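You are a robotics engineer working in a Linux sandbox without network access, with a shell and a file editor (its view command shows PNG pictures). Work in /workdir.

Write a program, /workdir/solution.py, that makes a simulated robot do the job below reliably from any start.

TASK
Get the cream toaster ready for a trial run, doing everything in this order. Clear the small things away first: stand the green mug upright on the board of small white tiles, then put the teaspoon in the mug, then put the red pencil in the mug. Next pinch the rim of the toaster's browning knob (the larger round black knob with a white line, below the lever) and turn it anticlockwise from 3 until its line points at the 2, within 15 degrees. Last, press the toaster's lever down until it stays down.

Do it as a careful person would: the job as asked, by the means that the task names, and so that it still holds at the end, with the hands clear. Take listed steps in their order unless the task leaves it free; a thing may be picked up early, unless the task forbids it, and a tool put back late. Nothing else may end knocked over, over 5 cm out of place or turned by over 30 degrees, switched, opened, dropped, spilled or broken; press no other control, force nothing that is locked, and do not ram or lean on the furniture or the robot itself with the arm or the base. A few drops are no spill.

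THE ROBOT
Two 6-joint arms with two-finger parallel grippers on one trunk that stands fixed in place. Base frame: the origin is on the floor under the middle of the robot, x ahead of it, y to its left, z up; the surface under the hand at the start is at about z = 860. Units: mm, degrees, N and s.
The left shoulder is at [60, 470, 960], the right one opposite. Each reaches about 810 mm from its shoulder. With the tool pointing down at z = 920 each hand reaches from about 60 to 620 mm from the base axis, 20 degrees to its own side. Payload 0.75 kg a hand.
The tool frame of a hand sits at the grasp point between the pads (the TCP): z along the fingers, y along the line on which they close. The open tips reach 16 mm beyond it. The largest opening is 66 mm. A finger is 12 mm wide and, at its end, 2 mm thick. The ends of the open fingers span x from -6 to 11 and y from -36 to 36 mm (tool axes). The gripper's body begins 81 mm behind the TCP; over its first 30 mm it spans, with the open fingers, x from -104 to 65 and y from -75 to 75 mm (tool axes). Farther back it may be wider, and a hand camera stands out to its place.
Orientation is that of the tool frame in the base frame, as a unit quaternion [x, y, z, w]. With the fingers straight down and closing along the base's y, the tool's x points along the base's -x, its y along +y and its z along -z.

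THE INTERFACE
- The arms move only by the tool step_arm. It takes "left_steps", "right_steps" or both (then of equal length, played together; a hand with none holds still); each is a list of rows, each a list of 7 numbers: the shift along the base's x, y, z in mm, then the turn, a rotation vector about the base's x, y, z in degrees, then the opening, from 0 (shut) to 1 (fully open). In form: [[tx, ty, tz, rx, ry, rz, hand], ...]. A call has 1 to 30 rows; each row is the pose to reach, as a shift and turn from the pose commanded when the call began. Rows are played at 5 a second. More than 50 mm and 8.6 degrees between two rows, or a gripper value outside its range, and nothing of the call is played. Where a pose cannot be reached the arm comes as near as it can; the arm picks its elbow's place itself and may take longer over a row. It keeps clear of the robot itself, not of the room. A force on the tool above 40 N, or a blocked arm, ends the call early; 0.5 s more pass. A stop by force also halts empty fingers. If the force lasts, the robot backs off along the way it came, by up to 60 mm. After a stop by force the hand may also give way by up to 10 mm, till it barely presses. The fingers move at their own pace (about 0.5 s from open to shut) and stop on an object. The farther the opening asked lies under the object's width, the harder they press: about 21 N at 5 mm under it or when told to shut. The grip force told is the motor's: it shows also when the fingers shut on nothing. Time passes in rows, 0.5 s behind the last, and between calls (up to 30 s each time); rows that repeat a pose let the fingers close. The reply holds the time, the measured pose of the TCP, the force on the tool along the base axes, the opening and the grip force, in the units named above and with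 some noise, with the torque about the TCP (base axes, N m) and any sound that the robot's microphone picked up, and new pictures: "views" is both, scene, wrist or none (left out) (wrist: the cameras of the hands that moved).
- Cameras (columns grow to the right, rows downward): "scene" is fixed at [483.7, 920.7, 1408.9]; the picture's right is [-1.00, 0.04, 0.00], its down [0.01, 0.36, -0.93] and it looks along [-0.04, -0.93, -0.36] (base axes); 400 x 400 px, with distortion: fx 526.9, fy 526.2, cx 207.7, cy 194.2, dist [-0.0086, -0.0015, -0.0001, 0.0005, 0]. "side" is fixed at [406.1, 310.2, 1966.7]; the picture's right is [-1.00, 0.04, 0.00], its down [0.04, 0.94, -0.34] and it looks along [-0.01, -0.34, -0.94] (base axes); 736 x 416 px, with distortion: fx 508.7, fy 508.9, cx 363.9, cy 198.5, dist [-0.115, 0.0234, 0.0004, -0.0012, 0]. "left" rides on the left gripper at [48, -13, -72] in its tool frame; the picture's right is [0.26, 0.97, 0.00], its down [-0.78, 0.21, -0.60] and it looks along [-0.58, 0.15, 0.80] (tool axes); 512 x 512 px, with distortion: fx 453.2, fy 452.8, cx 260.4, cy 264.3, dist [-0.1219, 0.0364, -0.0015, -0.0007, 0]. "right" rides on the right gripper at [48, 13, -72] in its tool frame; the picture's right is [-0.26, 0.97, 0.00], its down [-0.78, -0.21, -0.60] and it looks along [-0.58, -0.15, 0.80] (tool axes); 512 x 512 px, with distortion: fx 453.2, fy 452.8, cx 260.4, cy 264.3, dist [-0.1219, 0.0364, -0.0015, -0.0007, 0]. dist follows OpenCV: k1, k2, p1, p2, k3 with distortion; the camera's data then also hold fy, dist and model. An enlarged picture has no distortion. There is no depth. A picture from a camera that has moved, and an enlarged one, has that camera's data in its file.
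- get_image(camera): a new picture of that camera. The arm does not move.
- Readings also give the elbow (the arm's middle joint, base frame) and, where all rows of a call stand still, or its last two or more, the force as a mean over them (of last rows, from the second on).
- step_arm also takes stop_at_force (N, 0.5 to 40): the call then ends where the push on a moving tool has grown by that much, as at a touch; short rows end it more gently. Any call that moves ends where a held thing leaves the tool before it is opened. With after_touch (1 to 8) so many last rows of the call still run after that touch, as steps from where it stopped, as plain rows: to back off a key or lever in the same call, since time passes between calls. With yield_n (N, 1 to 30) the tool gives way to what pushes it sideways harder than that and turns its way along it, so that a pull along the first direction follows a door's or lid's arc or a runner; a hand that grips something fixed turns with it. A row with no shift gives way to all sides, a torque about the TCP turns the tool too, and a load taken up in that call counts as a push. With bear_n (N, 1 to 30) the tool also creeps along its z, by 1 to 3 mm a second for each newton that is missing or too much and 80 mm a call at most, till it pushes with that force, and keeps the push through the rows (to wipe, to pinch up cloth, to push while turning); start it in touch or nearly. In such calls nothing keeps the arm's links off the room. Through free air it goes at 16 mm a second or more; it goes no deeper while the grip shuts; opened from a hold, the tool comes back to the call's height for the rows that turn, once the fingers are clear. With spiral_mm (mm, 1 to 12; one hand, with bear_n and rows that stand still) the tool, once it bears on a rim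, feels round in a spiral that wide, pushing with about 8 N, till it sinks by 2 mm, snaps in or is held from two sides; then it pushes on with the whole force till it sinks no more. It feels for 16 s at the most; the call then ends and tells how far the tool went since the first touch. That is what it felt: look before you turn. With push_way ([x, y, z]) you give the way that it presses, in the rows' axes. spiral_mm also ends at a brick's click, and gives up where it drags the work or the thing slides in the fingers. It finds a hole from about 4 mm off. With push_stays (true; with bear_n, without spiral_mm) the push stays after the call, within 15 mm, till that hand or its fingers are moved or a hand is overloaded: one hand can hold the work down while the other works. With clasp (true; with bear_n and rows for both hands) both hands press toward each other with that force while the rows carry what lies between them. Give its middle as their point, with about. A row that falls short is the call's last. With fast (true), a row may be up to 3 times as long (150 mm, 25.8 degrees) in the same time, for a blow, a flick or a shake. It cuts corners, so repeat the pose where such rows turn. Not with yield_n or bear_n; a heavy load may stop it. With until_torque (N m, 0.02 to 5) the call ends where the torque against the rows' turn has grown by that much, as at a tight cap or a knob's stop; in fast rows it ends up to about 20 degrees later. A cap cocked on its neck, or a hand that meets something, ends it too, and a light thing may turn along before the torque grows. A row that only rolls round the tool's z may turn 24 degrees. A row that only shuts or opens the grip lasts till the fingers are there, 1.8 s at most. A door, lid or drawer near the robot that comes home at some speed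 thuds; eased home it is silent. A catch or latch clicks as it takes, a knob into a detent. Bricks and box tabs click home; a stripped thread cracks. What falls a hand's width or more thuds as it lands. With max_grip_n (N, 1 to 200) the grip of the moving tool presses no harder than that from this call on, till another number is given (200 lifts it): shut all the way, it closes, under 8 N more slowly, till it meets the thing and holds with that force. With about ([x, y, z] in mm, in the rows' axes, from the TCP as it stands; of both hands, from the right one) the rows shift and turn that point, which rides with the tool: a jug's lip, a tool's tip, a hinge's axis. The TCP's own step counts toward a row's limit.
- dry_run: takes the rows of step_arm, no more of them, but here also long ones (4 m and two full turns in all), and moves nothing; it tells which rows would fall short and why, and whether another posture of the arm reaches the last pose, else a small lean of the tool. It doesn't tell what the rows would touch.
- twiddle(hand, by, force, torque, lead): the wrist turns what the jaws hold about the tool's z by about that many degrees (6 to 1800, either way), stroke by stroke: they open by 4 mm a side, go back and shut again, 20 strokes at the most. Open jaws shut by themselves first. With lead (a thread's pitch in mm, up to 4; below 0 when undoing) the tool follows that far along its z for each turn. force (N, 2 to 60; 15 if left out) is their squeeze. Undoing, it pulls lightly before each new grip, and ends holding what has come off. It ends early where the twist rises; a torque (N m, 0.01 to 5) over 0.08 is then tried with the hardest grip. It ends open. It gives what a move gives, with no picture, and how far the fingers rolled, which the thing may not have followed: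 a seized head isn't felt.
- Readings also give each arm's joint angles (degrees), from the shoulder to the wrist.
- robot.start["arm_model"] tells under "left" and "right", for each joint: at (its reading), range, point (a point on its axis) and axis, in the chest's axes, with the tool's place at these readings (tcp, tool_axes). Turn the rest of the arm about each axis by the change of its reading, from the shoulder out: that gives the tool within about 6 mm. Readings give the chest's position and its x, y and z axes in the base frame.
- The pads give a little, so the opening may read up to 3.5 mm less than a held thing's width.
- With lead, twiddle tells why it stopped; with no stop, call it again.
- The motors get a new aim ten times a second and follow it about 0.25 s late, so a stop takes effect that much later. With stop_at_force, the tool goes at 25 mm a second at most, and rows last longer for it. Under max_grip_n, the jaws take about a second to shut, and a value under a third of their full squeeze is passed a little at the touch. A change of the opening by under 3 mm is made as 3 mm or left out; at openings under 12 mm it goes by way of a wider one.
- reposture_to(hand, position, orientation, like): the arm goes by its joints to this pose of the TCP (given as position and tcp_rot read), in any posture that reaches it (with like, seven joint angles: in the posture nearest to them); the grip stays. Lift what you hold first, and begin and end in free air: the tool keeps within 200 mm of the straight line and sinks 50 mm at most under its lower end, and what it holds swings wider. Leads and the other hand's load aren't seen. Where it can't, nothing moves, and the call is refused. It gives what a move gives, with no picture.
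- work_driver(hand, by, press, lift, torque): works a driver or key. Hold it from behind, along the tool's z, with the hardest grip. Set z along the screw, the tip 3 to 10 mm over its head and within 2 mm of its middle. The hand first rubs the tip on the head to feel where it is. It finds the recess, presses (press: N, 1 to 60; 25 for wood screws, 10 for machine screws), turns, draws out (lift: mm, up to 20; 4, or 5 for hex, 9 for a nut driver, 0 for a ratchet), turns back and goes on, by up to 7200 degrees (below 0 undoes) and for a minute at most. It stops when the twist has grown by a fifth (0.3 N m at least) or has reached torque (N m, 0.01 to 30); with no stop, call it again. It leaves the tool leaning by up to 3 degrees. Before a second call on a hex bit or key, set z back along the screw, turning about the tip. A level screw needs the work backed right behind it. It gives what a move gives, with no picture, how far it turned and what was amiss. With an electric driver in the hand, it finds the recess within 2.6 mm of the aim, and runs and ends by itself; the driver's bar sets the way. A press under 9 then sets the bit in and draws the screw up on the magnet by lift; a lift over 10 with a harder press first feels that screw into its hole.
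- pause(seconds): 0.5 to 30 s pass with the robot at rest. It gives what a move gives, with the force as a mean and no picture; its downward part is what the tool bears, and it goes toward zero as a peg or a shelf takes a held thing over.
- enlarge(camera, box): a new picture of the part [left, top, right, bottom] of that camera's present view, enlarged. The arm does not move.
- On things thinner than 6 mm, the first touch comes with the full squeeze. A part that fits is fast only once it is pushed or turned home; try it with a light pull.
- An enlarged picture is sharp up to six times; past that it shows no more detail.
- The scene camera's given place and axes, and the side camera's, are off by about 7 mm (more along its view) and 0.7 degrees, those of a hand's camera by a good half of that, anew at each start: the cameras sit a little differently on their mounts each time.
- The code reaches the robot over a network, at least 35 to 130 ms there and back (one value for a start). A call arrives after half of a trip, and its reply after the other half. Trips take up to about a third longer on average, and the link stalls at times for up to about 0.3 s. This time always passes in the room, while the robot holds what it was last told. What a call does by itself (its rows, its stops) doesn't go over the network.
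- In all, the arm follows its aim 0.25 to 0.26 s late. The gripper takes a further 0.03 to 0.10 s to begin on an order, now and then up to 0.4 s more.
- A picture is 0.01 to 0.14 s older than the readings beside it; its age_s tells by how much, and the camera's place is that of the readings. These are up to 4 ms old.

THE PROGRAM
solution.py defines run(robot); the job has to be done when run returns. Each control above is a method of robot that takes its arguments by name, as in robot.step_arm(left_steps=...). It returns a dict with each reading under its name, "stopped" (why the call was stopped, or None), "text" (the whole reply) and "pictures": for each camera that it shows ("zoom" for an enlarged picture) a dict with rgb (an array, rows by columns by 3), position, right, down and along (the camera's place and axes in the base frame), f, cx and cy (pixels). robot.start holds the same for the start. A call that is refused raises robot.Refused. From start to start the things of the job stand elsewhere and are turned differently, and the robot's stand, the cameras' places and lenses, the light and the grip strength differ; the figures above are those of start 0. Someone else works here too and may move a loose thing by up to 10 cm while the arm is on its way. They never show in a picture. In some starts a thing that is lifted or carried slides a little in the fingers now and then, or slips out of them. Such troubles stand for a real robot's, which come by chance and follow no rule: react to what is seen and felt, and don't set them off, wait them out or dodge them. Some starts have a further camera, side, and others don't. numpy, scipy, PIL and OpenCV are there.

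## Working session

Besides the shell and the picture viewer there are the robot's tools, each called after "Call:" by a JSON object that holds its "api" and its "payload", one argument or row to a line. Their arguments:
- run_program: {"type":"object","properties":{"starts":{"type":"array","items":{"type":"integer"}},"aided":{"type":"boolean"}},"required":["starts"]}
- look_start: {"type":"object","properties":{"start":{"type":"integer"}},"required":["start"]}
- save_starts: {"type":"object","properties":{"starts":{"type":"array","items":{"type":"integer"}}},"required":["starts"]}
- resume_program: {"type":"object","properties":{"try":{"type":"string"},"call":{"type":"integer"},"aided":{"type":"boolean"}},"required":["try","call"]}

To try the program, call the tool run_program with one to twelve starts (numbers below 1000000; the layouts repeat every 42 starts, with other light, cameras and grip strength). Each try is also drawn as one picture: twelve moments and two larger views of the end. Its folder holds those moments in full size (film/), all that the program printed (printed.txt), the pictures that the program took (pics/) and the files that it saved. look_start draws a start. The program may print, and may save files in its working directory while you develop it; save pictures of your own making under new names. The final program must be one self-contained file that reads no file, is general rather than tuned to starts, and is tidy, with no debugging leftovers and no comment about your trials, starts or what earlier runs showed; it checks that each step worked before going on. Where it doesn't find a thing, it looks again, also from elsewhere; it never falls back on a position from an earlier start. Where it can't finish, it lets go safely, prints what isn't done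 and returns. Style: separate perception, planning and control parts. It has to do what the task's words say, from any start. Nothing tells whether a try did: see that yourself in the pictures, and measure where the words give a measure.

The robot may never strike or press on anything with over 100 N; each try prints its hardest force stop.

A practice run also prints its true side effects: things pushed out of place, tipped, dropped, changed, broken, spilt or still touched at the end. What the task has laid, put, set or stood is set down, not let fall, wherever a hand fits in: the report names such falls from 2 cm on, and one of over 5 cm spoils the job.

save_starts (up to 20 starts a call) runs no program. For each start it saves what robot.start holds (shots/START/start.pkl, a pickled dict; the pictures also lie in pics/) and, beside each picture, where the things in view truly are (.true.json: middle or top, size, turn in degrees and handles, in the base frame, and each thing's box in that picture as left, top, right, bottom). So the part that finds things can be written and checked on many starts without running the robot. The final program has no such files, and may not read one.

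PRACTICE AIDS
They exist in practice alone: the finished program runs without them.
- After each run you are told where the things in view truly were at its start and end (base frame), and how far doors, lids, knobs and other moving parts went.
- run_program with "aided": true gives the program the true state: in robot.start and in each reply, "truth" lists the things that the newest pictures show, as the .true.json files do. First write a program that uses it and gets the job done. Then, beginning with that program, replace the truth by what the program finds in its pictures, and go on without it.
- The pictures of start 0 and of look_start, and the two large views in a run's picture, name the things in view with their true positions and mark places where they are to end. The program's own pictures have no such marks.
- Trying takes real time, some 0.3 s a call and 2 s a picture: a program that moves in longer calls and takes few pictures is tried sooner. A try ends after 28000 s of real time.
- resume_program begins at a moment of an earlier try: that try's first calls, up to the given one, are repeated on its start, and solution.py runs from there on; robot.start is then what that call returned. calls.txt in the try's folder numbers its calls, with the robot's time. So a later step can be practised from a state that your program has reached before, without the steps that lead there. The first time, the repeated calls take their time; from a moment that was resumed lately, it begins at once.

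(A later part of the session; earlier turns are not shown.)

```bash
cd /workdir; ls; wc -l src/*.py dev/*.py; cat build.sh; cat src/p1_base.py
```

```text
build.sh
camerr.py
dev
mont.py
pics
runs
shots
solution.py
src
start0
stats0.py
v
   153 src/p1_base.py
   354 src/p2_vision.py
   222 src/p3_plan.py
   149 src/p3b_grasps.py
   179 src/p4_control.py
   391 src/p5_task.py
    18 dev/a1.py
    28 dev/a10.py
    19 dev/a2.py
    33 dev/a3.py
    37 dev/a4.py
    22 dev/a5.py
    35 dev/a6.py
    11 dev/a7.py
    24 dev/a8.py
    19 dev/a9.py
    36 dev/common.py
  1448 dev/lib.py
     5 dev/m1.py
     6 dev/m2.py
     5 dev/m3.py
    10 dev/m4.py
    15 dev/mont.py
    60 dev/rec.py
    10 dev/t1.py
     9 dev/t10.py
    11 dev/t11.py
    11 dev/t12.py
     9 dev/t13.py
    14 dev/t14.py
    10 dev/t15.py
     6 dev/t2.py
    24 dev/t3.py
     2 dev/t3f.py
    16 dev/t4.py
    20 dev/t5.py
     6 dev/t6.py
     3 dev/t7.py
    18 dev/t8.py
    17 dev/t9.py
    51 dev/vlib.py
    27 dev/x1.py
    25 dev/x2.py
    18 dev/x3.py
    29 dev/x4.py
    22 dev/x5.py
    11 dev/x6.py
    18 dev/x7.py
    73 dev/xlib.py
  3739 total
#!/bin/bash
# usage: build.sh [extra file]  -> solution.py
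cd /workdir; BASE="src/p1_base.py src/p2_vision.py src/p3_plan.py src/p3b_grasps.py src/p4_control.py src/p5_task.py"
cat $BASE ${@} > solution.py; cat $BASE > dev/lib.py
"""Get the toaster ready: mug on the tile board, spoon and pencil in the mug, knob to 2, lever down.

Units are mm, degrees and N. A pose is a 4x4 matrix in the base frame; most helpers also take stacks of them.
"""
from collections import namedtuple
from contextlib import suppress

import cv2
import numpy as np
from scipy.optimize import least_squares
from scipy.spatial import ConvexHull
from scipy.spatial.transform import Rotation

# ======================================================================================================
# Sizes of the things
# ======================================================================================================

BENCH = 860.0                   # height of the bench top
CLUTTER = 35.0                  # low things on the bench stay under this height
WORK_AREA = (260, 800, -500, 480)

BOARD_HALF = (120.0, 90.0)
BOARD_HEIGHT = 22.0
TILE_PITCH = (77.0, 59.0)
GROUT = 3.8

# The mug's frame lies in the middle of its foot, with x towards the handle.
MUG_RADIUS = 39.0
MUG_HEIGHT = 95.0
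MUG_WALL = 4.0
MUG_FLOOR = 7.0
MUG_HANDLE = 77.0

# The toaster's frame lies on the bench under the knob, with x into the toaster.
TOASTER_MIDDLE = (141.0, 30.0)
TOASTER_HALF = (134.0, 85.0)
TOASTER_HEIGHT = 190.0
TOASTER_FACE = 6.5
KNOB_HEIGHT = 37.5
KNOB_FRONT = -4.5
KNOB_RADIUS = 11.3
KNOB_GOAL = 50.0                # the numeral 2, clockwise from the top
BUTTON_ASIDE = 60.0
LEVER_ASIDE = 30.0
LEVER_FRONT = -16.0
LEVER_TOP = 162.0
LEVER_TRAVEL = 76.0

# Lengthwise place, half width and height of the lying spoon (bowl ahead) and of the pencil's red part.
SPOON_SHAPE = np.array([(-70, 3, 1.5), (-58, 4.7, 1.5), (-45, 4.3, 2.5), (-25, 3.3, 5), (0, 2.5, 8.5), (20, 2.3, 11.5),
                        (27, 5, 10), (35, 11.5, 9.5), (47, 14.3, 9.5), (60, 12, 9.5), (70, 3, 10)])
PENCIL_SHAPE = np.array([(-70, 3.6, 3.6), (70, 3.6, 3.6)])

# Half a stick's length, where along it to pinch, the height of its axis, and the yaws under which it looks the same.
Stick = namedtuple("Stick", "half pinch axis likenesses")
STICKS = {"spoon": Stick(70.0, -44.0, 6.0, (0,)), "pencil": Stick(86.0, -52.0, 3.6, (0, 180))}


# ======================================================================================================
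# Geometry
# ======================================================================================================

def identity(shape=()):
    return np.tile(np.eye(4), tuple(shape) + (1, 1))


def turn(axis, degrees):
    """Rotation about the x, y or z axis."""
    angle = np.radians(degrees)
    i, j = {"x": (1, 2), "y": (2, 0), "z": (0, 1)}[axis]
    pose = identity(np.shape(angle))
    pose[..., i, i] = pose[..., j, j] = np.cos(angle)
    pose[..., j, i] = np.sin(angle)
    pose[..., i, j] = -np.sin(angle)
    return pose


def shift(x=0.0, y=0.0, z=0.0):
    vector = np.stack(np.broadcast_arrays(x, y, z), -1)
    pose = identity(vector.shape[:-1])
    pose[..., :3, 3] = vector
    return pose


def placed(x, y, z, yaw):
    return shift(x, y, z) @ turn("z", yaw)


def from_step(step):
    """The pose of a shift followed by a rotation vector."""
    pose = shift(*step[:3])
    pose[:3, :3] = Rotation.from_rotvec(step[3:], degrees=True).as_matrix()
    return pose


def step_between(start, end):
    """Shift and rotation vector, along the base axes, that lead from one pose to another."""
    change = end[..., :3, :3] @ np.swapaxes(start[..., :3, :3], -1, -2)
    return np.concatenate([origin(end) - origin(start), Rotation.from_matrix(change).as_rotvec(degrees=True)], -1)


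def stepped(pose, step):
    """The pose after a shift and a rotation about its own origin, both along the base axes."""
    result = from_step(step) @ pose
    result[:3, 3] = origin(pose) + step[:3]
    return result


def origin(pose):
    return pose[..., :3, 3]


def yaw_of(pose):
    return np.degrees(np.arctan2(pose[..., 1, 0], pose[..., 0, 0]))


def inverse(pose):
    result = identity(pose.shape[:-2])
    result[..., :3, :3] = np.swapaxes(pose[..., :3, :3], -1, -2)
    result[..., :3, 3] = -(origin(pose)[..., None, :] @ pose[..., :3, :3])[..., 0, :]
    return result


def carry(pose, points):
    """Points given in a pose's frame, in the frame that the pose is given in."""
    return np.asarray(points, float) @ np.swapaxes(pose[..., :3, :3], -1, -2) + origin(pose)[..., None, :]


def pointing(azimuth, pitch, roll=0.0):
    """Orientation whose z points along an azimuth, pitched down; unrolled, a hand's camera is underneath."""
    return turn("z", azimuth) @ turn("y", pitch) @ turn("x", roll) @ turn("y", 90.0)


def norm(vectors):
    return np.linalg.norm(vectors, axis=-1)


def wrapped(degrees):
    return (degrees + 180.0) % 360.0 - 180.0


def grid(*axes):
    """All combinations of the given values, one to a row."""
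    return np.stack(np.meshgrid(*axes, indexing="ij"), -1).reshape(-1, len(axes)).astype(float)


def ramp(values, zero, one):
    return np.clip((values - zero) / (one - zero), 0.0, 1.0)


class Setback(Exception):
    """An attempt did not work out; the step may be tried again."""
```

```bash
cd /workdir; cat src/p2_vision.py
```

```text
# ======================================================================================================
# Perception
# ======================================================================================================

def camera_pose(picture):
    pose = shift(*picture["position"])
    pose[:3, :3] = Rotation.from_matrix(np.c_[picture["right"], picture["down"], picture["along"]]).as_matrix()
    return pose


def finger_corners(opening):
    """Corners of both fingers in the tool frame, with a small margin."""
    sections = ((17, -3.5, 9.5, -1.2, 3.5), (-30, -22, 21, 1, 21), (-46, -28, 31, 2, 25))
    finger = np.array([(x, opening / 2 + y, z) for z, *sides in sections for x in sides[:2] for y in sides[2:]])
    return [finger, finger * (1, -1, 1)]


class View:
    """An undistorted picture, its camera's pose, and colour cues measured against the bench's wood."""

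    def __init__(self, picture, pose=None, hidden=()):
        self.pose = camera_pose(picture) if pose is None else pose
        self.focal = np.array([picture["f"], picture.get("fy", picture["f"])])
        self.centre = np.array([picture["cx"], picture["cy"]])
        matrix = np.vstack([np.c_[np.diag(self.focal), self.centre], (0, 0, 1)])
        distortion = np.array(picture.get("dist", np.zeros(5)), float)
        self.rgb = cv2.undistort(picture["rgb"], matrix, distortion).astype(np.float32)
        self.valid = (cv2.undistort(np.ones(self.rgb.shape[:2], np.float32), matrix, distortion) > 0.99).astype(np.uint8)
        for corners in hidden:
            cv2.fillConvexPoly(self.valid, cv2.convexHull(self.project(corners).astype(np.int32)), 0)
        self.cues = self._colour_cues()

    def _colour_cues(self):
        red, green, blue = np.moveaxis(np.log(cv2.GaussianBlur(self.rgb, (0, 0), 0.8) + 4), -1, 0)
        warmth, greenness = red - blue, green - (red + blue) / 2
        wood = (np.abs(warmth - 0.53) < 0.24) & (np.abs(greenness - 0.06) < 0.07) & (green > 4.3) & (self.valid > 0)
        enough = wood.sum() > 2000
        warmth -= np.median(warmth[wood]) if enough else 0.45
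        greenness -= np.median(greenness[wood]) if enough else 0.06
        light = green - (np.median(green[wood]) if enough else 5.0)
        grey = ramp(-warmth, 0.08, 0.24) * ramp(greenness, 0.2, 0.1)
        white = grey * ramp(light, -0.15, 0.1)
        dent = cv2.morphologyEx(light, cv2.MORPH_BLACKHAT, np.ones((11, 11), np.uint8))
        cues = {"grey": grey,
                "white": white,
                "groove": ramp(dent, 0.04, 0.12) * white,
                "green": ramp(greenness, 0.1, 0.3),
                "red": ramp(-greenness, 0.08, 0.25),
                "dark": ramp(-light, 0.2, 0.8),
                "seen": np.ones_like(grey)}
        return {name: (cue * self.valid).astype(np.float32) for name, cue in cues.items()}

    @property
    def eye(self):
        return origin(self.pose)

    def project(self, points):
        local = (points - self.eye) @ self.pose[:3, :3]
        return np.clip(local[..., :2] / np.maximum(local[..., 2:], 1.0), -9, 9) * self.focal + self.centre

    def pixels_per_mm(self, point):
        return self.focal[0] / norm(point - self.eye)

    def sample(self, image, points):
        """An image's values where points in space show in it; zero outside."""
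        pixels = self.project(points).astype(np.float32).reshape(-1, points.shape[-2], 2)
        parts = [cv2.remap(image, pixels[i:i + 30000], None, cv2.INTER_LINEAR) for i in range(0, len(pixels), 30000)]
        return np.concatenate(parts).reshape(points.shape[:-1])

    def shows(self, points):
        return self.sample(self.cues["seen"], points) > 0.9


def scores(view, pattern, poses, blur=0.0, count=None):
    """How well a pattern, a list of (cue, weight, points), fits at each pose."""
    sigma = max(0.3, blur * view.pixels_per_mm(np.median(origin(poses), 0)))
    total = 0.0
    for cue, weight, points in pattern:
        image = cv2.GaussianBlur(view.cues[cue], (0, 0), sigma)
        some = points[np.random.default_rng(0).permutation(len(points))[:count]]
        parts = np.array_split(poses, 1 + len(poses) * len(some) // 500000)
        total = total + weight * np.concatenate([view.sample(image, carry(part, some)).mean(1) for part in parts])
    return total


def search(view, pattern, area, ground, yaws, step):
    """The level pose on the ground at which a pattern fits best, and its score, found from coarse to fine.

    Without yaws, the pattern's x axis is kept turned towards the camera.
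    """
    def poses(trials):
        x, y, yaw = trials.T
        return placed(x, y, ground(x, y), yaw if len(yaws) else np.degrees(np.arctan2(view.eye[1] - y, view.eye[0] - x)))

    spots = grid(np.arange(area[0], area[1] + 1e-6, step), np.arange(area[2], area[3] + 1e-6, step), [0])
    if len(spots) > 400:
        spots = spots[view.shows(carry(poses(spots), pattern[0][2][::7])).any(1)]
    if not len(spots):
        return None, 0.0
    trials = (spots[:, None] + grid([0], [0], yaws if len(yaws) else [0])).reshape(-1, 3)
    stride = np.array([step, step, yaws[1] - yaws[0] if len(yaws) else 0])
    around = grid(*[(-1, 0, 1) if size else (0,) for size in stride])
    count, keep = 40, 150
    while True:
        fits = scores(view, pattern, poses(trials), stride[0] / 3, count)
        best = trials[np.argsort(-fits)[:keep]]
        if stride[0] < 0.3:
            return poses(best)[0], fits.max()
        stride = stride * 0.6
        trials = np.unique((best[:, None] + around * stride).reshape(-1, 3).round(3), axis=0)
        count, keep = count * 3, max(3, keep // 3)


def level(height):
    """A ground of one height."""
    return lambda x, y: np.full(np.shape(x), height)


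def area_around(point, reach):
    return point[0] - reach, point[0] + reach, point[1] - reach, point[1] + reach


# ------------------------------------------------------------------------------------------ tile board

def find_board(view, area, _ground=None):
    points = grid(np.arange(-140, 141, 7), np.arange(-112, 113, 7), [0])
    inside = (np.abs(points[:, :2]) < np.array(BOARD_HALF) - 3).all(1)
    joints = np.vstack([grid(np.array([-0.5, 0.5]) * TILE_PITCH[0], np.arange(-84, 85, 4), [0]),
                        grid(np.arange(-112, 113, 4), np.array([-0.5, 0.5]) * TILE_PITCH[1], [0])])
    pattern = [("white", 0.5, points[inside]), ("white", -0.3, points[~inside]),
               ("groove", 0.8, joints), ("groove", -0.8, points[inside])]
    return search(view, pattern, area, level(BENCH + BOARD_HEIGHT), np.arange(0, 180, 8), 11)


def tile_edges():
    """Points along the edges of all tiles, and the directions that lead off the tiles there."""
    half = (np.array([*TILE_PITCH, GROUT]) - GROUT) / 2
    middles = grid((-1, 0, 1), (-1, 0, 1), [0]) * (*TILE_PITCH, 0)
    sides = np.array([(1, 0, 0), (-1, 0, 0), (0, 1, 0), (0, -1, 0)], float)
    edges = [(middle + (side + side[[1, 0, 2]] * along) * half, side)
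             for middle in middles for side in sides for along in np.linspace(-0.76, 0.76, 8)]
    return map(np.array, zip(*edges))


def measure_board(view, board):
    """All six freedoms of the board's pose, fitted to the edges of its tiles; None if they do not fit."""
    points, normals = tile_edges()
    blue = cv2.GaussianBlur(view.rgb[..., 2], (0, 0), 0.7) * view.valid
    white = np.percentile(view.sample(blue, carry(board, 0.8 * points)), 80)
    for reach in (16, 10, 6, 3, 2, 2):
        offsets = np.arange(-reach - 0.6, reach + 0.61, 0.2)
        lines = carry(board, points[:, None] + normals[:, None] * offsets[:, None])
        profile = view.sample(blue, lines)
        inner, outer = profile[:, :-6], profile[:, 6:]
        fall = (inner - outer) * (inner > 0.65 * white) * (outer > 0.35 * white) * view.shows(lines).all(1)[:, None]
        rating = np.minimum(fall, 0.06 * white) * np.exp(-(offsets[3:-3] / reach) ** 2) if reach > 3 else fall
        found = fall.max(1) > 0.03 * white
        if found.sum() < 130:
            return None
        edges = lines[np.arange(len(lines)), rating.argmax(1) + 3][found]

        def misfit(step):
            eye, *seen = carry(inverse(board @ from_step(step)), np.vstack([view.eye, edges]))
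            rays = np.array(seen) - eye
            hits = eye - rays * (eye[2] / rays[:, 2:])
            return np.r_[((hits - points[found]) * normals[found]).sum(1), step * reach / (60, 60, 60, 15, 15, 15)]

        fit = least_squares(misfit, np.zeros(6), loss="cauchy", f_scale=reach / 6, max_nfev=12)
        board = board @ from_step(fit.x)
    return board if (np.abs(fit.fun[:-6]) < 0.6).sum() > 125 else None


# ------------------------------------------------------------------------------------------ mug

def rings(radii, heights, count=48):
    """Points on level circles round the z axis."""
    radius, height, angle = grid(radii, heights, np.linspace(0, 2 * np.pi, count, endpoint=False)).T
    return np.c_[radius * np.cos(angle), radius * np.sin(angle), height]


def rim_pattern():
    lip, glaze = rings((34.5, 35.5, 36.5), [MUG_HEIGHT]), rings((38, 38.7), [MUG_HEIGHT - 0.7])
    return [("green", 0.5, glaze), ("grey", -0.3, glaze), ("grey", 0.2, lip), ("green", -0.3, lip)]


def find_rim(view, mug, reach):
    """The mug's rim near a pose, even if partly hidden: the pose that fits, and the score of the part in view."""
    pattern = rim_pattern()
    pose, score = search(view, pattern, area_around(origin(mug), reach), level(mug[2, 3]), (), 2)
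    return shift(*(origin(pose) - origin(mug))) @ mug, score / max(0.3, view.shows(carry(pose, pattern[0][2])).mean())


def find_mug(view, area, ground):
    """An upright mug: grey inside its rim, green on the rim's outer edge and on the wall that faces the camera."""
    inside, wall = rings((10, 22, 32), [MUG_HEIGHT], 16), rings([MUG_RADIUS], np.arange(12, 90, 12), 24)
    wall = wall[wall[:, 0] > 0.4 * MUG_RADIUS]
    beside = grid([0], (-56, -48, 48, 56), np.arange(30, 100, 12))
    body = [("grey", 0.3, inside), ("green", -0.5, inside), ("green", 0.3, wall), ("grey", -0.2, wall), ("green", -0.2, beside)]
    pose, score = search(view, body + rim_pattern(), area, ground, (), 4)
    if pose is None:
        return None, 0.0
    pose, _ = find_rim(view, pose, 4)
    return pose @ turn("z", handle_yaw(view, pose)), score


def handle_yaw(view, mug):
    """The way the handle points, from the green that shows beside the mug's body."""
    yaws = np.arange(0, 360, 5.0)
    arc = np.radians(np.arange(-70, 71, 10))
    handle = np.c_[40 + 33 * np.cos(arc), 0 * arc, 52 + 30 * np.sin(arc)]
    total = 0.0
    for aside, weight, expected in ((-3, 1, 0.5), (3, 1, 0.5), (-20, -0.5, 0), (20, -0.5, 0)):
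        points = carry(mug @ turn("z", yaws), handle + (0, aside, 0))
        rays = (points - view.eye)[..., None, :]
        levels = mug[2, 3] + np.linspace(0, MUG_HEIGHT, 12)[:, None]
        crossings = view.eye + rays * (levels - view.eye[2]) / rays[..., 2:]
        beside = norm(crossings[..., :2] - origin(mug)[:2]).min(-1) > MUG_RADIUS + 2
        total = total + weight * ((view.sample(view.cues["green"], points) - expected) * beside * view.shows(points)).sum(1)
    return yaws[total.argmax()]


# ------------------------------------------------------------------------------------------ spoon and pencil

def find_stick(view, area, ground, shape, cue, yaws):
    """A long thin thing lying on a surface, with free surface along both its sides."""
    along, across = grid(np.arange(shape[0, 0] - 8, shape[-1, 0] + 8.1, 2.0), np.linspace(-1, 1, 9)).T
    half, level = (np.interp(along, shape[:, 0], shape[:, column]) for column in (1, 2))
    within = (along >= shape[0, 0]) & (along <= shape[-1, 0])
    body = np.c_[along, 0.85 * across * half, level]
    beside = np.c_[along, np.sign(across) * (half + 7 * np.abs(across)), level][across != 0]
    ends = np.vstack([body[~within]] * 2)
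    return search(view, [(cue, 1.0, body[within]), (cue, -2.0, np.vstack([beside, ends]))], area, ground, yaws, 8)


def find_spoon(view, area, ground):
    return find_stick(view, area, ground, SPOON_SHAPE, "grey", np.arange(0, 360, 8))


def find_pencil(view, area, ground):
    return find_stick(view, area, ground, PENCIL_SHAPE, "red", np.arange(0, 180, 6))


def bare(view, points):
    """Whether points on the bench show plain wood."""
    return view.shows(points) & (np.max([view.sample(view.cues[cue], points) for cue in ("grey", "green", "red")], 0) < 0.6)


# ------------------------------------------------------------------------------------------ toaster

def disc(depths, aside, radii):
    """Points on circles round an axis like the knob's, in the toaster's frame."""
    return rings(radii, depths, 24)[:, [2, 0, 1]] + (0, aside, KNOB_HEIGHT)


def outline(eye, corners, gap):
    """Points just inside and just outside the silhouette of a convex part, as seen from an eye."""
    middle = corners.mean(0)
    axis = (middle - eye) / norm(middle - eye)
    flat = eye + (corners - eye) * ((middle - eye) @ axis / ((corners - eye) @ axis))[:, None]
    first = np.cross(axis, (0, 0, 1))
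    angles = np.linspace(0, 2 * np.pi, 36, endpoint=False)[:, None]
    normals = (np.cos(angles) * first + np.sin(angles) * np.cross(axis, first)) / norm(first)
    rim = flat[(flat @ normals.T).argmax(0)]
    return [np.vstack([rim + sign * share * gap * normals for share in (0.3, 0.65, 1)]) for sign in (-1, 1)]


def find_toaster_top(view, area, ground):
    """The toaster roughly, by the two dark slots in its pale top."""
    points = grid(np.arange(-108, 109, 6), np.arange(-66, 67, 4), [0])
    along, aside = np.abs(points[:, :2]).T
    slots, border = (along < 80) & (np.abs(aside - 28) < 14), (along > 92) | (aside > 54)
    points += (*TOASTER_MIDDLE, TOASTER_HEIGHT)
    walls = grid(np.arange(-90, 91, 30), (-70, 70), (-90, -60, -30)) + (*TOASTER_MIDDLE, TOASTER_HEIGHT)
    pattern = [("dark", 0.6, points[slots]), ("dark", -0.9, points[border]), ("white", 0.2, points[border]),
               ("white", 0.2, walls), ("dark", -0.3, walls)]
    return search(view, pattern, area, ground, np.arange(-40, 41, 10), 10)


def find_toaster(view, area, ground):
    """The toaster, by the dark knob, button and lever slot on its pale front."""
    def slot(asides):
        return grid([TOASTER_FACE], LEVER_ASIDE + np.array(asides), np.arange(96, 140, 3))

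    knob, button = disc([1], 0, (3, 7)), disc([4], BUTTON_ASIDE, (1, 3.5))
    front = np.vstack([grid([TOASTER_FACE], (-10, 4, 56, 70), np.arange(66, 140, 8)),
                       grid([TOASTER_FACE], (24, 32, 40), np.arange(28, 62, 4))])
    rough = [("dark", 0.3, knob), ("dark", 0.2, button), ("dark", 0.3, slot((-2, 0, 2))),
             ("dark", -0.8, front), ("white", 0.2, front)]
    pose, _ = search(view, rough, area, ground, np.arange(-40, 41, 10), 8)
    if pose is None:
        return None, 0.0
    eye = carry(inverse(pose), [view.eye])[0]
    parts = [(0.5, outline(eye, disc((KNOB_FRONT + 0.5, TOASTER_FACE), 0, [KNOB_RADIUS]), 2.5)),
             (0.25, outline(eye, disc((3, TOASTER_FACE), BUTTON_ASIDE, [6.2]), 2.5)),
             (0.25, (slot((-3, -2, -1, 1, 2, 3)), slot((-6, -5, -4, 4, 5, 6))))]
    fine = [("dark", sign * weight, points) for weight, pair in parts for sign, points in zip((1, -1), pair)]
    return search(view, fine, area_around(origin(pose), 10), ground, yaw_of(pose) + np.arange(-12, 13, 4), 2)


def knob_angle(view, toaster):
    """Where the knob's white line points, clockwise from the top; None if it does not show."""
    angle, aside, up = grid(np.arange(0, 360, 2), np.arange(-2, 2.1, 0.5), np.arange(-2, 2.1, 0.5)).T
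    poses = toaster @ shift(KNOB_FRONT - 1.5, aside, KNOB_HEIGHT + up) @ turn("x", angle)
    line = grid([0], (-0.7, 0, 0.7), np.linspace(5.2, 9.8, 8))
    flanks = np.vstack([grid([0], (-2.1, 2.1), np.linspace(4.5, 9, 8)), grid([0], (-1, 0, 1), (2, 3.2))])
    light = cv2.GaussianBlur(view.rgb[..., 2], (0, 0), 0.6) * view.valid
    bright, dark = view.sample(light, carry(poses, line)).mean(1), view.sample(light, carry(poses, flanks))
    best = ((bright - 0.7 * dark.mean(1) - 0.3 * dark.max(1)) * (1 - 0.02 * (aside ** 2 + up ** 2))).argmax()
    return angle[best] if bright[best] > 1.4 * dark[best].mean() else None


def lever_drop(view, toaster):
    """How far the lever stands under its top position; None if it does not show."""
    drops = np.arange(-4, LEVER_TRAVEL + 10, 2.0)
    wings = grid((LEVER_FRONT + 4, -6, 0), LEVER_ASIDE + np.array([-13, -10, 10, 13]), (LEVER_TOP - 3, LEVER_TOP - 8))
    darkness = view.sample(view.cues["dark"], carry(toaster @ shift(z=-drops), wings)).mean(1)
    return np.average(drops, weights=darkness ** 4) if darkness.max() > 0.5 else None


# ------------------------------------------------------------------------------------------ calibration

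OFFSET_SPREAD = np.array([1.2, 0.5, 0.5, 2.5, 2.0, 2.5])
MOUNT_SPREAD = np.array([3.0, 3.0, 3.0, 0.35, 0.35, 0.35])


def calibrate(chains, sightings, board):
    """Fit each arm's joint offsets and camera mount, and the board's pose, to sightings of the board.

    A sighting is (chain, joint readings, board's pose in the camera frame). Returns the board and each misfit.
    """
    spread = np.r_[np.tile(np.r_[OFFSET_SPREAD, MOUNT_SPREAD], len(chains)), 50, 50, 10]
    groups = [[s[1:] for s in sightings if s[0] is chain] for chain in chains]

    def board_at(x):
        return board @ placed(x[-3], x[-2], 0, x[-1])

    def misfits(x):
        steps = []
        for chain, group, errors in zip(chains, groups, x[:-3].reshape(-1, 12)):
            if group:
                joints, seen = map(np.array, zip(*group))
                cameras = chain.forward(joints + errors[:6]) @ chain.nominal_mount @ from_step(errors[6:])
                steps.append(step_between(board_at(x), cameras @ seen) * (1, 1, 1, 3, 3, 3))
        return np.vstack(steps)

    x = np.zeros(len(spread))
    for scale in (10.0, 1.5):
        x = least_squares(lambda x: np.r_[misfits(x).ravel(), 0.6 * x / spread], x, loss="cauchy", f_scale=scale,
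                          x_scale=spread, max_nfev=25).x
    for chain, errors in zip(chains, x[:-3].reshape(-1, 12)):
        chain.offsets, chain.mount = errors[:6], chain.nominal_mount @ from_step(errors[6:])
    return board_at(x), norm(misfits(x))
```

```bash
cd /workdir; cat src/p3_plan.py src/p3b_grasps.py
```

```text
# ======================================================================================================
# Planning
# ======================================================================================================

UPPER_ARM = (59.55, 0.0, 300.0)
FOREARM = 300.0
HAND = 199.8
FULL_OPENING = 66.0
JOINT_LOW = np.array([-60, -75, 28, -165, 15, -168.0])
JOINT_HIGH = np.array([120, 66, 150, 165, 108, 168.0])
JOINT_EFFORT = np.array([1.0, 1.0, 0.7, 0.5, 0.5, 0.3])
UPPER_ARM_BALLS, ARM_BALLS = 4, 11
PARKED = np.array([-35, -35, 100, 0, 90, 0.0])


def finger_balls(opening):
    """Centre and radius of balls that cover both fingers, in the tool frame."""
    finger = ((0, 1, 11, 6), (0, 4, -2, 9), (-8, 9, -22, 11), (8, 9, -22, 11), (-15, 13, -46, 14), (16, 13, -46, 14))
    return [(x, side * (opening / 2 + y), z, r) for side in (-1, 1) for x, y, z, r in finger]


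class Chain:
    """Kinematics and shape of one arm, with the corrections found by calibration."""

    def __init__(self, side, mount):
        self.sign = 1 if side == "right" else -1
        self.shoulder = shift(60, -470 * self.sign, 960)
        self.nominal_mount = self.mount = mount
        self.offsets = np.zeros(6)

    def frames(self, joints):
        """Poses of the upper arm, the forearm and the tool."""
        q1, q2, q3, q4, q5, q6 = np.moveaxis(joints, -1, 0)
        upper = self.shoulder @ turn("z", self.sign * q1) @ turn("y", q2)
        fore = upper @ shift(*UPPER_ARM) @ turn("y", q3 - 90)
        wrist = fore @ shift(FOREARM) @ turn("x", self.sign * q4) @ turn("y", q5) @ turn("x", self.sign * q6)
        return upper, fore, wrist @ shift(HAND) @ turn("y", 90.0)

    def forward(self, joints):
        return self.frames(joints)[2]

    def solve(self, pose):
        """Joint angles for tool poses, elbow up and wrist unflipped; NaN where a pose is too far."""
        x, y, z = np.moveaxis(origin(pose) - HAND * pose[..., :3, 2] - origin(self.shoulder), -1, 0)
        radius, length = np.hypot(x, y), np.hypot(UPPER_ARM[0], UPPER_ARM[2])
        span = np.hypot(radius, z)
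        with np.errstate(invalid="ignore"):
            rise = np.arctan2(z, radius) + np.arccos((length ** 2 + span ** 2 - FOREARM ** 2) / (2 * length * span))
        azimuth = np.degrees(np.arctan2(y, x))
        lean = np.degrees(np.arctan2(UPPER_ARM[2], UPPER_ARM[0]) - rise)
        dip = np.degrees(np.arctan2(length * np.sin(rise) - z, radius - length * np.cos(rise)))
        rest = turn("y", -dip) @ turn("z", -azimuth) @ pose @ turn("y", -90.0)
        twist = np.degrees(np.arctan2(rest[..., 1, 0], -rest[..., 2, 0]))
        bend = np.degrees(np.arccos(np.clip(rest[..., 0, 0], -1, 1)))
        roll = np.degrees(np.arctan2(rest[..., 0, 1], rest[..., 0, 2]))
        return np.stack([self.sign * azimuth, lean, dip - lean + 90, self.sign * twist, bend, self.sign * roll], -1)

    def balls(self, joints, opening, load=()):
        """Centres and radii of balls that cover the arm, and which of them may come down to the bench."""
        body = [(x, y, -88, 17) for x in (-11, 13) for y in (-62, -37, -12, 12, 37, 62)]
        body += [(57, 13 * self.sign, -81, 14), (35, 13 * self.sign, -88, 9), (-62, 0, -122, 20)]
        body += [(-87, y, -113, 25) for y in (-8, 8)] + [(0, 0, -120, 32), (0, 0, -160, 35), (0, 0, -200, 38)]
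        low = finger_balls(opening) + list(load)
        parts = [grid([0], [0], np.linspace(100, 300, UPPER_ARM_BALLS), [45]),
                 grid(np.linspace(0, 270, ARM_BALLS - UPPER_ARM_BALLS), [0], [0], [34]), np.array(body + low, float)]
        centres = np.concatenate([carry(frame, part[:, :3]) for frame, part in zip(self.frames(joints), parts)], -2)
        radii = np.vstack(parts)[:, 3]
        return centres, radii, np.arange(len(radii)) >= len(radii) - len(low)

    def gravity(self, joints):
        """Rough torques of the arm's own weight about its joints, in N m."""
        upper, fore, tool = self.frames(joints)
        elbow, wrist = origin(fore), origin(tool) - HAND * tool[:3, 2]
        masses = ((0.79, carry(upper, [(21, 0, 226)])[0]), (0.74, carry(fore, [(188, 0, 0)])[0]),
                  (0.96, carry(tool, [(-17, 0, -100)])[0]))
        bend = (fore @ turn("x", self.sign * joints[3]))[:3, 1]
        hinges = ((origin(upper), upper[:3, 1], 0), (elbow, upper[:3, 1], 1), (wrist, self.sign * fore[:3, 0], 2),
                  (wrist, bend, 2))
        torques = [sum(np.cross(at - pivot, (0, 0, -9.81e-3 * mass)) @ axis for mass, at in masses[first:])
                   for pivot, axis, first in hinges]
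        return np.array([0, *torques, 0])


def within_limits(joints):
    return ((joints >= JOINT_LOW) & (joints <= JOINT_HIGH)).all(-1)


def effort(start, end):
    return norm((end - start) * JOINT_EFFORT)


class Block:
    """An upright box with rounded corners, from the bench up to a height; with no sides left, a cylinder."""

    def __init__(self, pose, half, top, rounding=0.0):
        self.to_local, self.half, self.top, self.rounding = inverse(pose), np.array(half) - rounding, top, rounding

    def distance(self, points):
        beyond = np.abs(carry(self.to_local, points)[..., :2]) - self.half
        aside = norm(np.maximum(beyond, 0)) + np.minimum(beyond.max(-1), 0) - self.rounding
        above = points[..., 2] - self.top
        return np.hypot(np.maximum(aside, 0), np.maximum(above, 0)) + np.minimum(np.maximum(aside, above), 0)


class Room:
    """What an arm has to keep clear of: named blocks, and a floor that lies above the low things."""

    def __init__(self, blocks, floor):
        self.blocks, self.floor = blocks, floor

    def without(self, *names, floor=None):
        return Room({name: block for name, block in self.blocks.items() if name not in names}, floor or self.floor)

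    def distance(self, points):
        return np.min([block.distance(points) for block in self.blocks.values()], 0)

    def clearance(self, chain, joints, opening, load=(), reaching=False):
        """Least distance to anything; when reaching, the fingers and their load may go below the floor."""
        centres, radii, low = chain.balls(joints, opening, load)
        gaps = np.where(low & reaching, np.inf, centres[..., 2] - self.floor)
        gaps[..., :UPPER_ARM_BALLS] = np.inf
        from_column = norm(centres[..., ARM_BALLS:, :2] - origin(chain.shoulder)[:2]) - 90
        gaps[..., ARM_BALLS:] = np.minimum(gaps[..., ARM_BALLS:], from_column)
        return (np.minimum(gaps, self.distance(centres)) - radii).min(-1)

    def in_sight(self, eyes, target):
        """Whether the lines from the eyes to a target pass by all blocks that do not hold the target."""
        line = target + (eyes[:, None] - target) * np.linspace(0.1, 1, 12)[:, None]
        others = [block for block in self.blocks.values() if block.distance(target[None])[0] > 0]
        return np.all([np.ones(len(eyes), bool)] + [block.distance(line).min(1) > 8 for block in others], 0)


def room_around(chain, poses, filled):
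    """The room around an arm, with the other arm parked; until the tall things are found, it stays above them all."""
    idle = shift(60, 470 * chain.sign) @ turn("z", -chain.sign * PARKED[0])
    blocks = {"arm": Block(idle @ shift(80), (230, 95), 2000, 80)}
    if "board" in poses:
        blocks["board"] = Block(poses["board"], BOARD_HALF, BENCH + BOARD_HEIGHT)
    if "toaster" in poses:
        blocks["toaster"] = Block(poses["toaster"] @ shift(*TOASTER_MIDDLE), TOASTER_HALF, BENCH + TOASTER_HEIGHT, 30)
        blocks["knobs"] = Block(poses["toaster"] @ shift(2, 28), (7, 40), BENCH + KNOB_HEIGHT + KNOB_RADIUS)
        blocks["lever"] = Block(poses["toaster"] @ shift(0, LEVER_ASIDE), (-LEVER_FRONT, 17), BENCH + LEVER_TOP)
    if "mug" in poses:
        rim = poses["mug"][2, 3] + MUG_HEIGHT
        blocks["mug"] = Block(poses["mug"], (MUG_RADIUS,) * 2, rim, MUG_RADIUS)
        blocks["handle"] = Block(poses["mug"] @ shift(55), (MUG_HANDLE - 55, 7), rim - 8)
        if filled:
            blocks["contents"] = Block(poses["mug"], (MUG_RADIUS + filled / 2,) * 2, rim + filled, MUG_RADIUS + filled / 2)
    unknown = TOASTER_HEIGHT if "toaster" not in poses else BOARD_HEIGHT + MUG_HEIGHT if "mug" not in poses else CLUTTER
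    return Room(blocks, BENCH + unknown)


def plan_route(chain, room, start, goal, opening, load=(), margin=18.0):
    """Corners of a path through joint space that keeps clear of the room."""
    ends = room.clearance(chain, np.array([start, goal]), opening, load)

    def clear(corners):
        path = np.vstack([np.linspace(a, b, 2 + int(effort(a, b) / 2.5)) for a, b in zip(corners, corners[1:])])
        needed = np.minimum(margin, np.minimum(ends[0] + effort(start, path), ends[1] + effort(goal, path)) - 4)
        return (room.clearance(chain, path, opening, load) >= needed).all()

    if clear([start, goal]):
        return np.array([start, goal])
    rng = np.random.default_rng(0)
    for shares, spread in (([0.5], 12), ([0.5], 25), ([0.1, 0.9], 15), ([0.1, 0.9], 30)):
        middles = start + np.array(shares)[:, None] * (goal - start)
        vias = middles + rng.normal((0, -spread / 2, 0, 0, 0, 0), spread, (300, len(shares), 6))
        vias = vias[within_limits(vias).all(1)]
        vias = vias[(room.clearance(chain, vias, opening, load) > margin).all(1)]
        routes = [np.vstack([start, via, goal]) for via in vias]
        for route in sorted(routes, key=lambda route: effort(route[:-1], route[1:]).sum())[:60]:
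            if clear(route):
                return route
    raise Setback("no free path for the arm")


def plan_line(chain, start, end, pitch=8.0):
    """Joint angles along the straight way between two tool poses."""
    step = step_between(start, end)
    count = 2 + int(max(norm(step[:3]), 3 * norm(step[3:])) / pitch)
    path = chain.solve(np.array([stepped(start, step * share) for share in np.linspace(0, 1, count)]))
    if not (np.abs(np.diff(path, axis=0)) < 20).all():
        raise Setback("the arm cannot follow a straight line there")
    return path


def viewpoints(chain, room, points, wish, opening=FULL_OPENING, load=()):
    """Postures that show some points, and how far each falls short of the wish (distance, elevation, azimuths)."""
    target, (distance, elevation, azimuths) = points.mean(0), wish
    spans = ((0.85 * distance, distance + 220), (max(10, elevation - 35), min(88, elevation + 25)), azimuths,
             (0, 360), (-20, 2), (-10, 10))
    rng = np.random.default_rng(int(1000 * np.abs(target).sum()))
    far, steep, azimuth, roll, raised, aside = (rng.uniform(*span, 20000) for span in spans)
    cameras = shift(*target) @ pointing(azimuth, steep, roll) @ shift(z=-far) @ turn("x", raised) @ turn("y", aside)
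    joints = chain.solve(cameras @ inverse(chain.mount))
    good = np.flatnonzero(within_limits(joints))[:2000]
    good = good[(room.clearance(chain, joints[good], opening, load) > 22) & room.in_sight(origin(cameras[good]), target)]

    rays = carry(inverse(cameras[good]), points)
    rays /= norm(rays)[..., None]
    balls = np.array(finger_balls(opening))
    centres = carry(inverse(chain.mount), balls[:, :3])
    covered = (rays @ centres.T > np.sqrt(norm(centres) ** 2 - (balls[:, 3] + 3) ** 2)).any(-1)
    outside = np.abs(rays[..., :2]).max(-1) > 0.5 * rays[..., 2]
    lost = (covered | outside).mean(1)
    return joints[good], 0.4 * np.abs(far[good] - distance) + 1.2 * np.abs(steep[good] - elevation) + 400 * lost


def most_telling(chain, candidates, taken, board):
    """How much a sighting of the board from each candidate posture would add to the calibration."""
    joints = np.vstack([candidates, *taken])

    def seen(errors):
        cameras = chain.forward(joints + errors[:6]) @ chain.mount @ from_step(errors[6:12])
        return inverse(cameras) @ board @ placed(*errors[12:14], 0, errors[14])

    spread = np.r_[OFFSET_SPREAD, MOUNT_SPREAD, 10, 10, 2]
    slopes = np.stack([step_between(seen(0 * spread), seen(error)) * (1, 1, 1, 3, 3, 3) for error in np.diag(spread)], -1)
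    news = np.swapaxes(slopes, 1, 2) @ slopes / 0.6 ** 2
    return np.linalg.slogdet(np.eye(len(spread)) + news[len(candidates):].sum(0) + news[:len(candidates)])[1]



# ------------------------------------------------------------------------------------------ holds

DOWN = turn("y", 180.0)
FROM_TIPS = shift(-3, 0, -16)       # leads from the middle of the fingers' ends to the TCP
RIM_OPENING, STICK_OPENING, KNOB_OPENING = 32.0, 36.0, 42.0
APPROACH = 45.0                     # height from which the hand comes down on a thing
RELAY_COST = 70.0                   # a stick is laid down on the way if the direct plan costs more

Plan = namedtuple("Plan", "cost hold stations")     # the tool's pose in a thing's frame, and that thing's poses


def strain(chain, room, poses, opening, load=()):
    """Cost of sequences of tool poses: it grows near obstacles and joint limits, and is infinite beyond them."""
    joints = chain.solve(poses)
    slack = np.minimum(joints - JOINT_LOW, JOINT_HIGH - joints).min((-2, -1))
    cost, fits = np.full(slack.shape, np.inf), slack > 0
    gap = room.clearance(chain, joints[fits], opening, load, reaching=True).min(-1)
    way = effort(joints[fits][:, :-1], joints[fits][:, 1:]).sum(-1)
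    cost[fits] = np.where(gap > 3, 200 / np.maximum(gap, 3) + 80 / (slack[fits] + 3) + way / 15, np.inf)
    return cost


def cheapest(costs):
    index = np.unravel_index(costs.argmin(), costs.shape)
    return costs[index], *index


def from_above(poses, short=8):
    """The way down to each tool pose, ending a little short of it."""
    return shift(z=np.array([APPROACH, short])) @ poses[..., None, :, :]


def plan_mug_move(chain, room, mug, goal):
    """Pinch the mug's wall at the rim and carry it low to a goal.

    To reach far, the hand tilts along the wall; beyond that it leans across it, and the mug leans along at first.
    """
    around, side, tilt, lean = grid(np.arange(45, 316, 10), (-90, 90), np.arange(-48, 49, 6), np.arange(0, 41, 8)).T
    on_wall = turn("z", around) @ shift(MUG_RADIUS - MUG_WALL / 2 - (tilt / 28) ** 2, 0, MUG_HEIGHT - 8)
    holds = (on_wall @ turn("z", side) @ DOWN @ shift(tilt * np.abs(tilt) / 125, 0, 10 - np.abs(tilt) / 12)
             @ turn("y", tilt) @ FROM_TIPS)
    shares = np.array([0, 0, 0.25, 0.5, 0.75, 1, 1])
    leaning = on_wall[:, None] @ turn("y", lean[:, None] * ramp(shares, 0.7, 0)) @ inverse(on_wall)[:, None]
    picking = strain(chain, room, from_above(mug @ leaning[:, 0] @ holds, 0), RIM_OPENING) + (tilt / 9) ** 2 + lean
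    some = np.argsort(picking)[:100]

    x, y, _ = (origin(mug) + shares[:, None] * (goal - origin(mug))).T
    z = np.r_[mug[2, 3], [BENCH + CLUTTER + 12] * 5, goal[2]]
    stations = placed(x, y, z, yaw_of(mug) + np.arange(-120, 121, 10)[:, None] * shares) @ leaning[some, None]
    outline = np.vstack([rings([MUG_RADIUS], (10, 90), 12), (MUG_HANDLE, 0, 50)])
    around_mug = room.without("handle", "board")
    gaps = around_mug.distance(carry(stations, outline)).min((-2, -1))
    brushing = 8 * np.maximum(min(around_mug.distance(carry(mug, outline)).min(), 20) - gaps, 0)
    carrying = strain(chain, room.without("handle"), stations @ holds[some, None, None], RIM_OPENING)
    cost, hold, way = cheapest(picking[some, None] + carrying + brushing)
    return Plan(cost, holds[some[hold]], stations[hold, way])


def stick_holds(pinch, rolls=(0,), cants=(0,)):
    """Fingertips on the surface, across a stick; unrolled, the hand's camera looks towards its front end.

    The hand tilts along the stick and cants across it. Returns the holds and how awkward each is.
    """
    roll, tilt, cant = grid(rolls, np.arange(-40, 41, 10), cants).T
    low_corner = 5 * np.abs(np.sin(np.radians(tilt))) + STICK_OPENING / 2 * np.abs(np.sin(np.radians(cant)))
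    holds = shift(pinch, 0, low_corner) @ turn("x", cant) @ turn("z", roll) @ DOWN @ turn("y", tilt) @ FROM_TIPS
    return holds, (tilt / 15) ** 2 + 1.5 * np.abs(cant)


def stick_balls(stick, hold):
    """Balls that cover a held stick, in the tool frame."""
    centres = carry(inverse(hold), grid(np.linspace(-stick.half, stick.half, 8), [0], [stick.axis]))
    return np.c_[centres, np.full(len(centres), 12.0)]


def stick_picks(chain, room, stick, poses, holds):
    """Cost of taking a stick at each pose, for each of its likenesses and each hold."""
    alike = poses[..., None, :, :] @ turn("z", np.array(stick.likenesses, float))
    return strain(chain, room, from_above(alike[..., None, :, :] @ holds), STICK_OPENING)


def plan_insertion(chain, room, stick, hold, mug):
    """Lower a held stick, front end first, from above the mug to its floor."""
    azimuth, lean = grid(np.arange(0, 360, 10), np.arange(-20, 21, 5)).T
    heights = np.array([MUG_HEIGHT + 30, MUG_HEIGHT / 2, MUG_FLOOR + 4])
    aside = -44 * np.tan(np.radians(lean))[:, None] * (0, 0.5, 1)
    stations = (shift(*origin(mug)) @ turn("z", azimuth[:, None]) @ shift(aside, 0, heights)
                @ turn("y", 90 + lean[:, None]) @ shift(-stick.half, 0, -stick.axis))
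    cost, way = cheapest(strain(chain, room, stations @ hold, STICK_OPENING) + (lean / 8) ** 2)
    return Plan(cost, hold, stations[way])


def direct_costs(chain, room, stick, poses, mug):
    """Cost of bringing a stick from each pose into the mug, by likeness and hold, and the insertion for each hold."""
    holds, awkward = stick_holds(stick.pinch)
    insertions = [plan_insertion(chain, room, stick, hold, mug) for hold in holds]
    return stick_picks(chain, room, stick, poses, holds) + awkward + [plan.cost for plan in insertions], insertions


def plan_stick_move(chain, room, stick, pose, mug):
    """Take a stick so that the same hand can put it in the mug; the first station is where it lies."""
    costs, insertions = direct_costs(chain, room, stick, pose, mug)
    cost, like, hold = cheapest(costs)
    return Plan(cost, insertions[hold].hold, [pose @ turn("z", stick.likenesses[like]), *insertions[hold].stations])


def free_places(room, stick, poses):
    """Poses for a stick on the bench, between the things that are known to stand on it and clear of them."""
    corners = [origin(pose) for pose in poses.values()] + list(carry(poses["toaster"], grid((20, 250), (-40, 100), [0])))
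    sides = ConvexHull(np.array(corners)[:, :2]).equations
    x, y, yaw = grid(np.arange(*WORK_AREA[:2], 25), np.arange(*WORK_AREA[2:], 25), np.arange(0, 360, 30)).T
    places = placed(x, y, BENCH, yaw)
    points = carry(places, grid(np.linspace(-stick.half, stick.half, 7), [0], [0]))
    inside = (points[..., :2] @ sides[:, :2].T + sides[:, 2]).max((1, 2)) < 25
    return places[inside & (room.distance(points).min(1) > 25)]


def plan_stick_relay(chain, room, stick, pose, places, onward):
    """Lay a stick down at one of some places, given the cost of going on from each."""
    options = [stick_holds(pinch, (0, 180), (-20, -10, 0, 10, 20)) for pinch in (-25, 8)]
    holds, awkward = map(np.concatenate, zip(*options))
    picking = stick_picks(chain, room, stick, pose, holds) + awkward
    some = np.argsort(picking.min(0))[:16]
    laying = stick_picks(chain, room, stick._replace(likenesses=(0,)), places, holds[some])
    way = norm(origin(places) - origin(pose)) / 30
    cost, place, like, hold = cheapest(picking[:, some] + laying + (onward + way)[:, None, None])
    return Plan(cost, holds[some[hold]], [pose @ turn("z", stick.likenesses[like]), places[place]])


def plan_knob_turn(chain, room, toaster, by):
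    """Pinch the knob's rim, coming down at a slant, and turn it clockwise by an angle."""
    pitch, middle, roll = grid(np.arange(12, 45, 4), np.arange(-40, 41, 5), (0, 180)).T
    holds = turn("x", middle - by / 2) @ shift(TOASTER_FACE - 4 - pitch / 16) @ pointing(0, pitch, roll) @ FROM_TIPS
    stations = toaster @ shift(z=KNOB_HEIGHT) @ turn("x", np.linspace(0, by, 5))
    turning = shift(-8) @ stations @ holds[:, None]
    poses = np.concatenate([turning[:, :1] @ shift(z=-35), turning, turning[:, -1:] @ shift(z=-35)], 1)
    cost, hold = cheapest(strain(chain, room, poses, KNOB_OPENING) + (pitch / 12) ** 2)
    return Plan(cost, holds[hold], stations)


def plan_lever_press(chain, room, toaster):
    """Push the lever's paddle straight down with the shut fingertips."""
    azimuth, pitch, roll = grid(np.arange(-30, 31, 10), np.arange(35, 66, 5), (0, 180)).T
    holds = shift(LEVER_FRONT + 12.5, 0, 5 * np.cos(np.radians(pitch))) @ pointing(azimuth, pitch, roll) @ FROM_TIPS
    stations = toaster @ shift(0, LEVER_ASIDE, LEVER_TOP - np.array([-20, 0, LEVER_TRAVEL / 2, LEVER_TRAVEL + 5]))
    cost, hold = cheapest(strain(chain, room, stations @ holds[:, None], 0.0) + ((pitch - 52) / 8) ** 2 + (azimuth / 12) ** 2)
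    return Plan(cost, holds[hold], stations)
```

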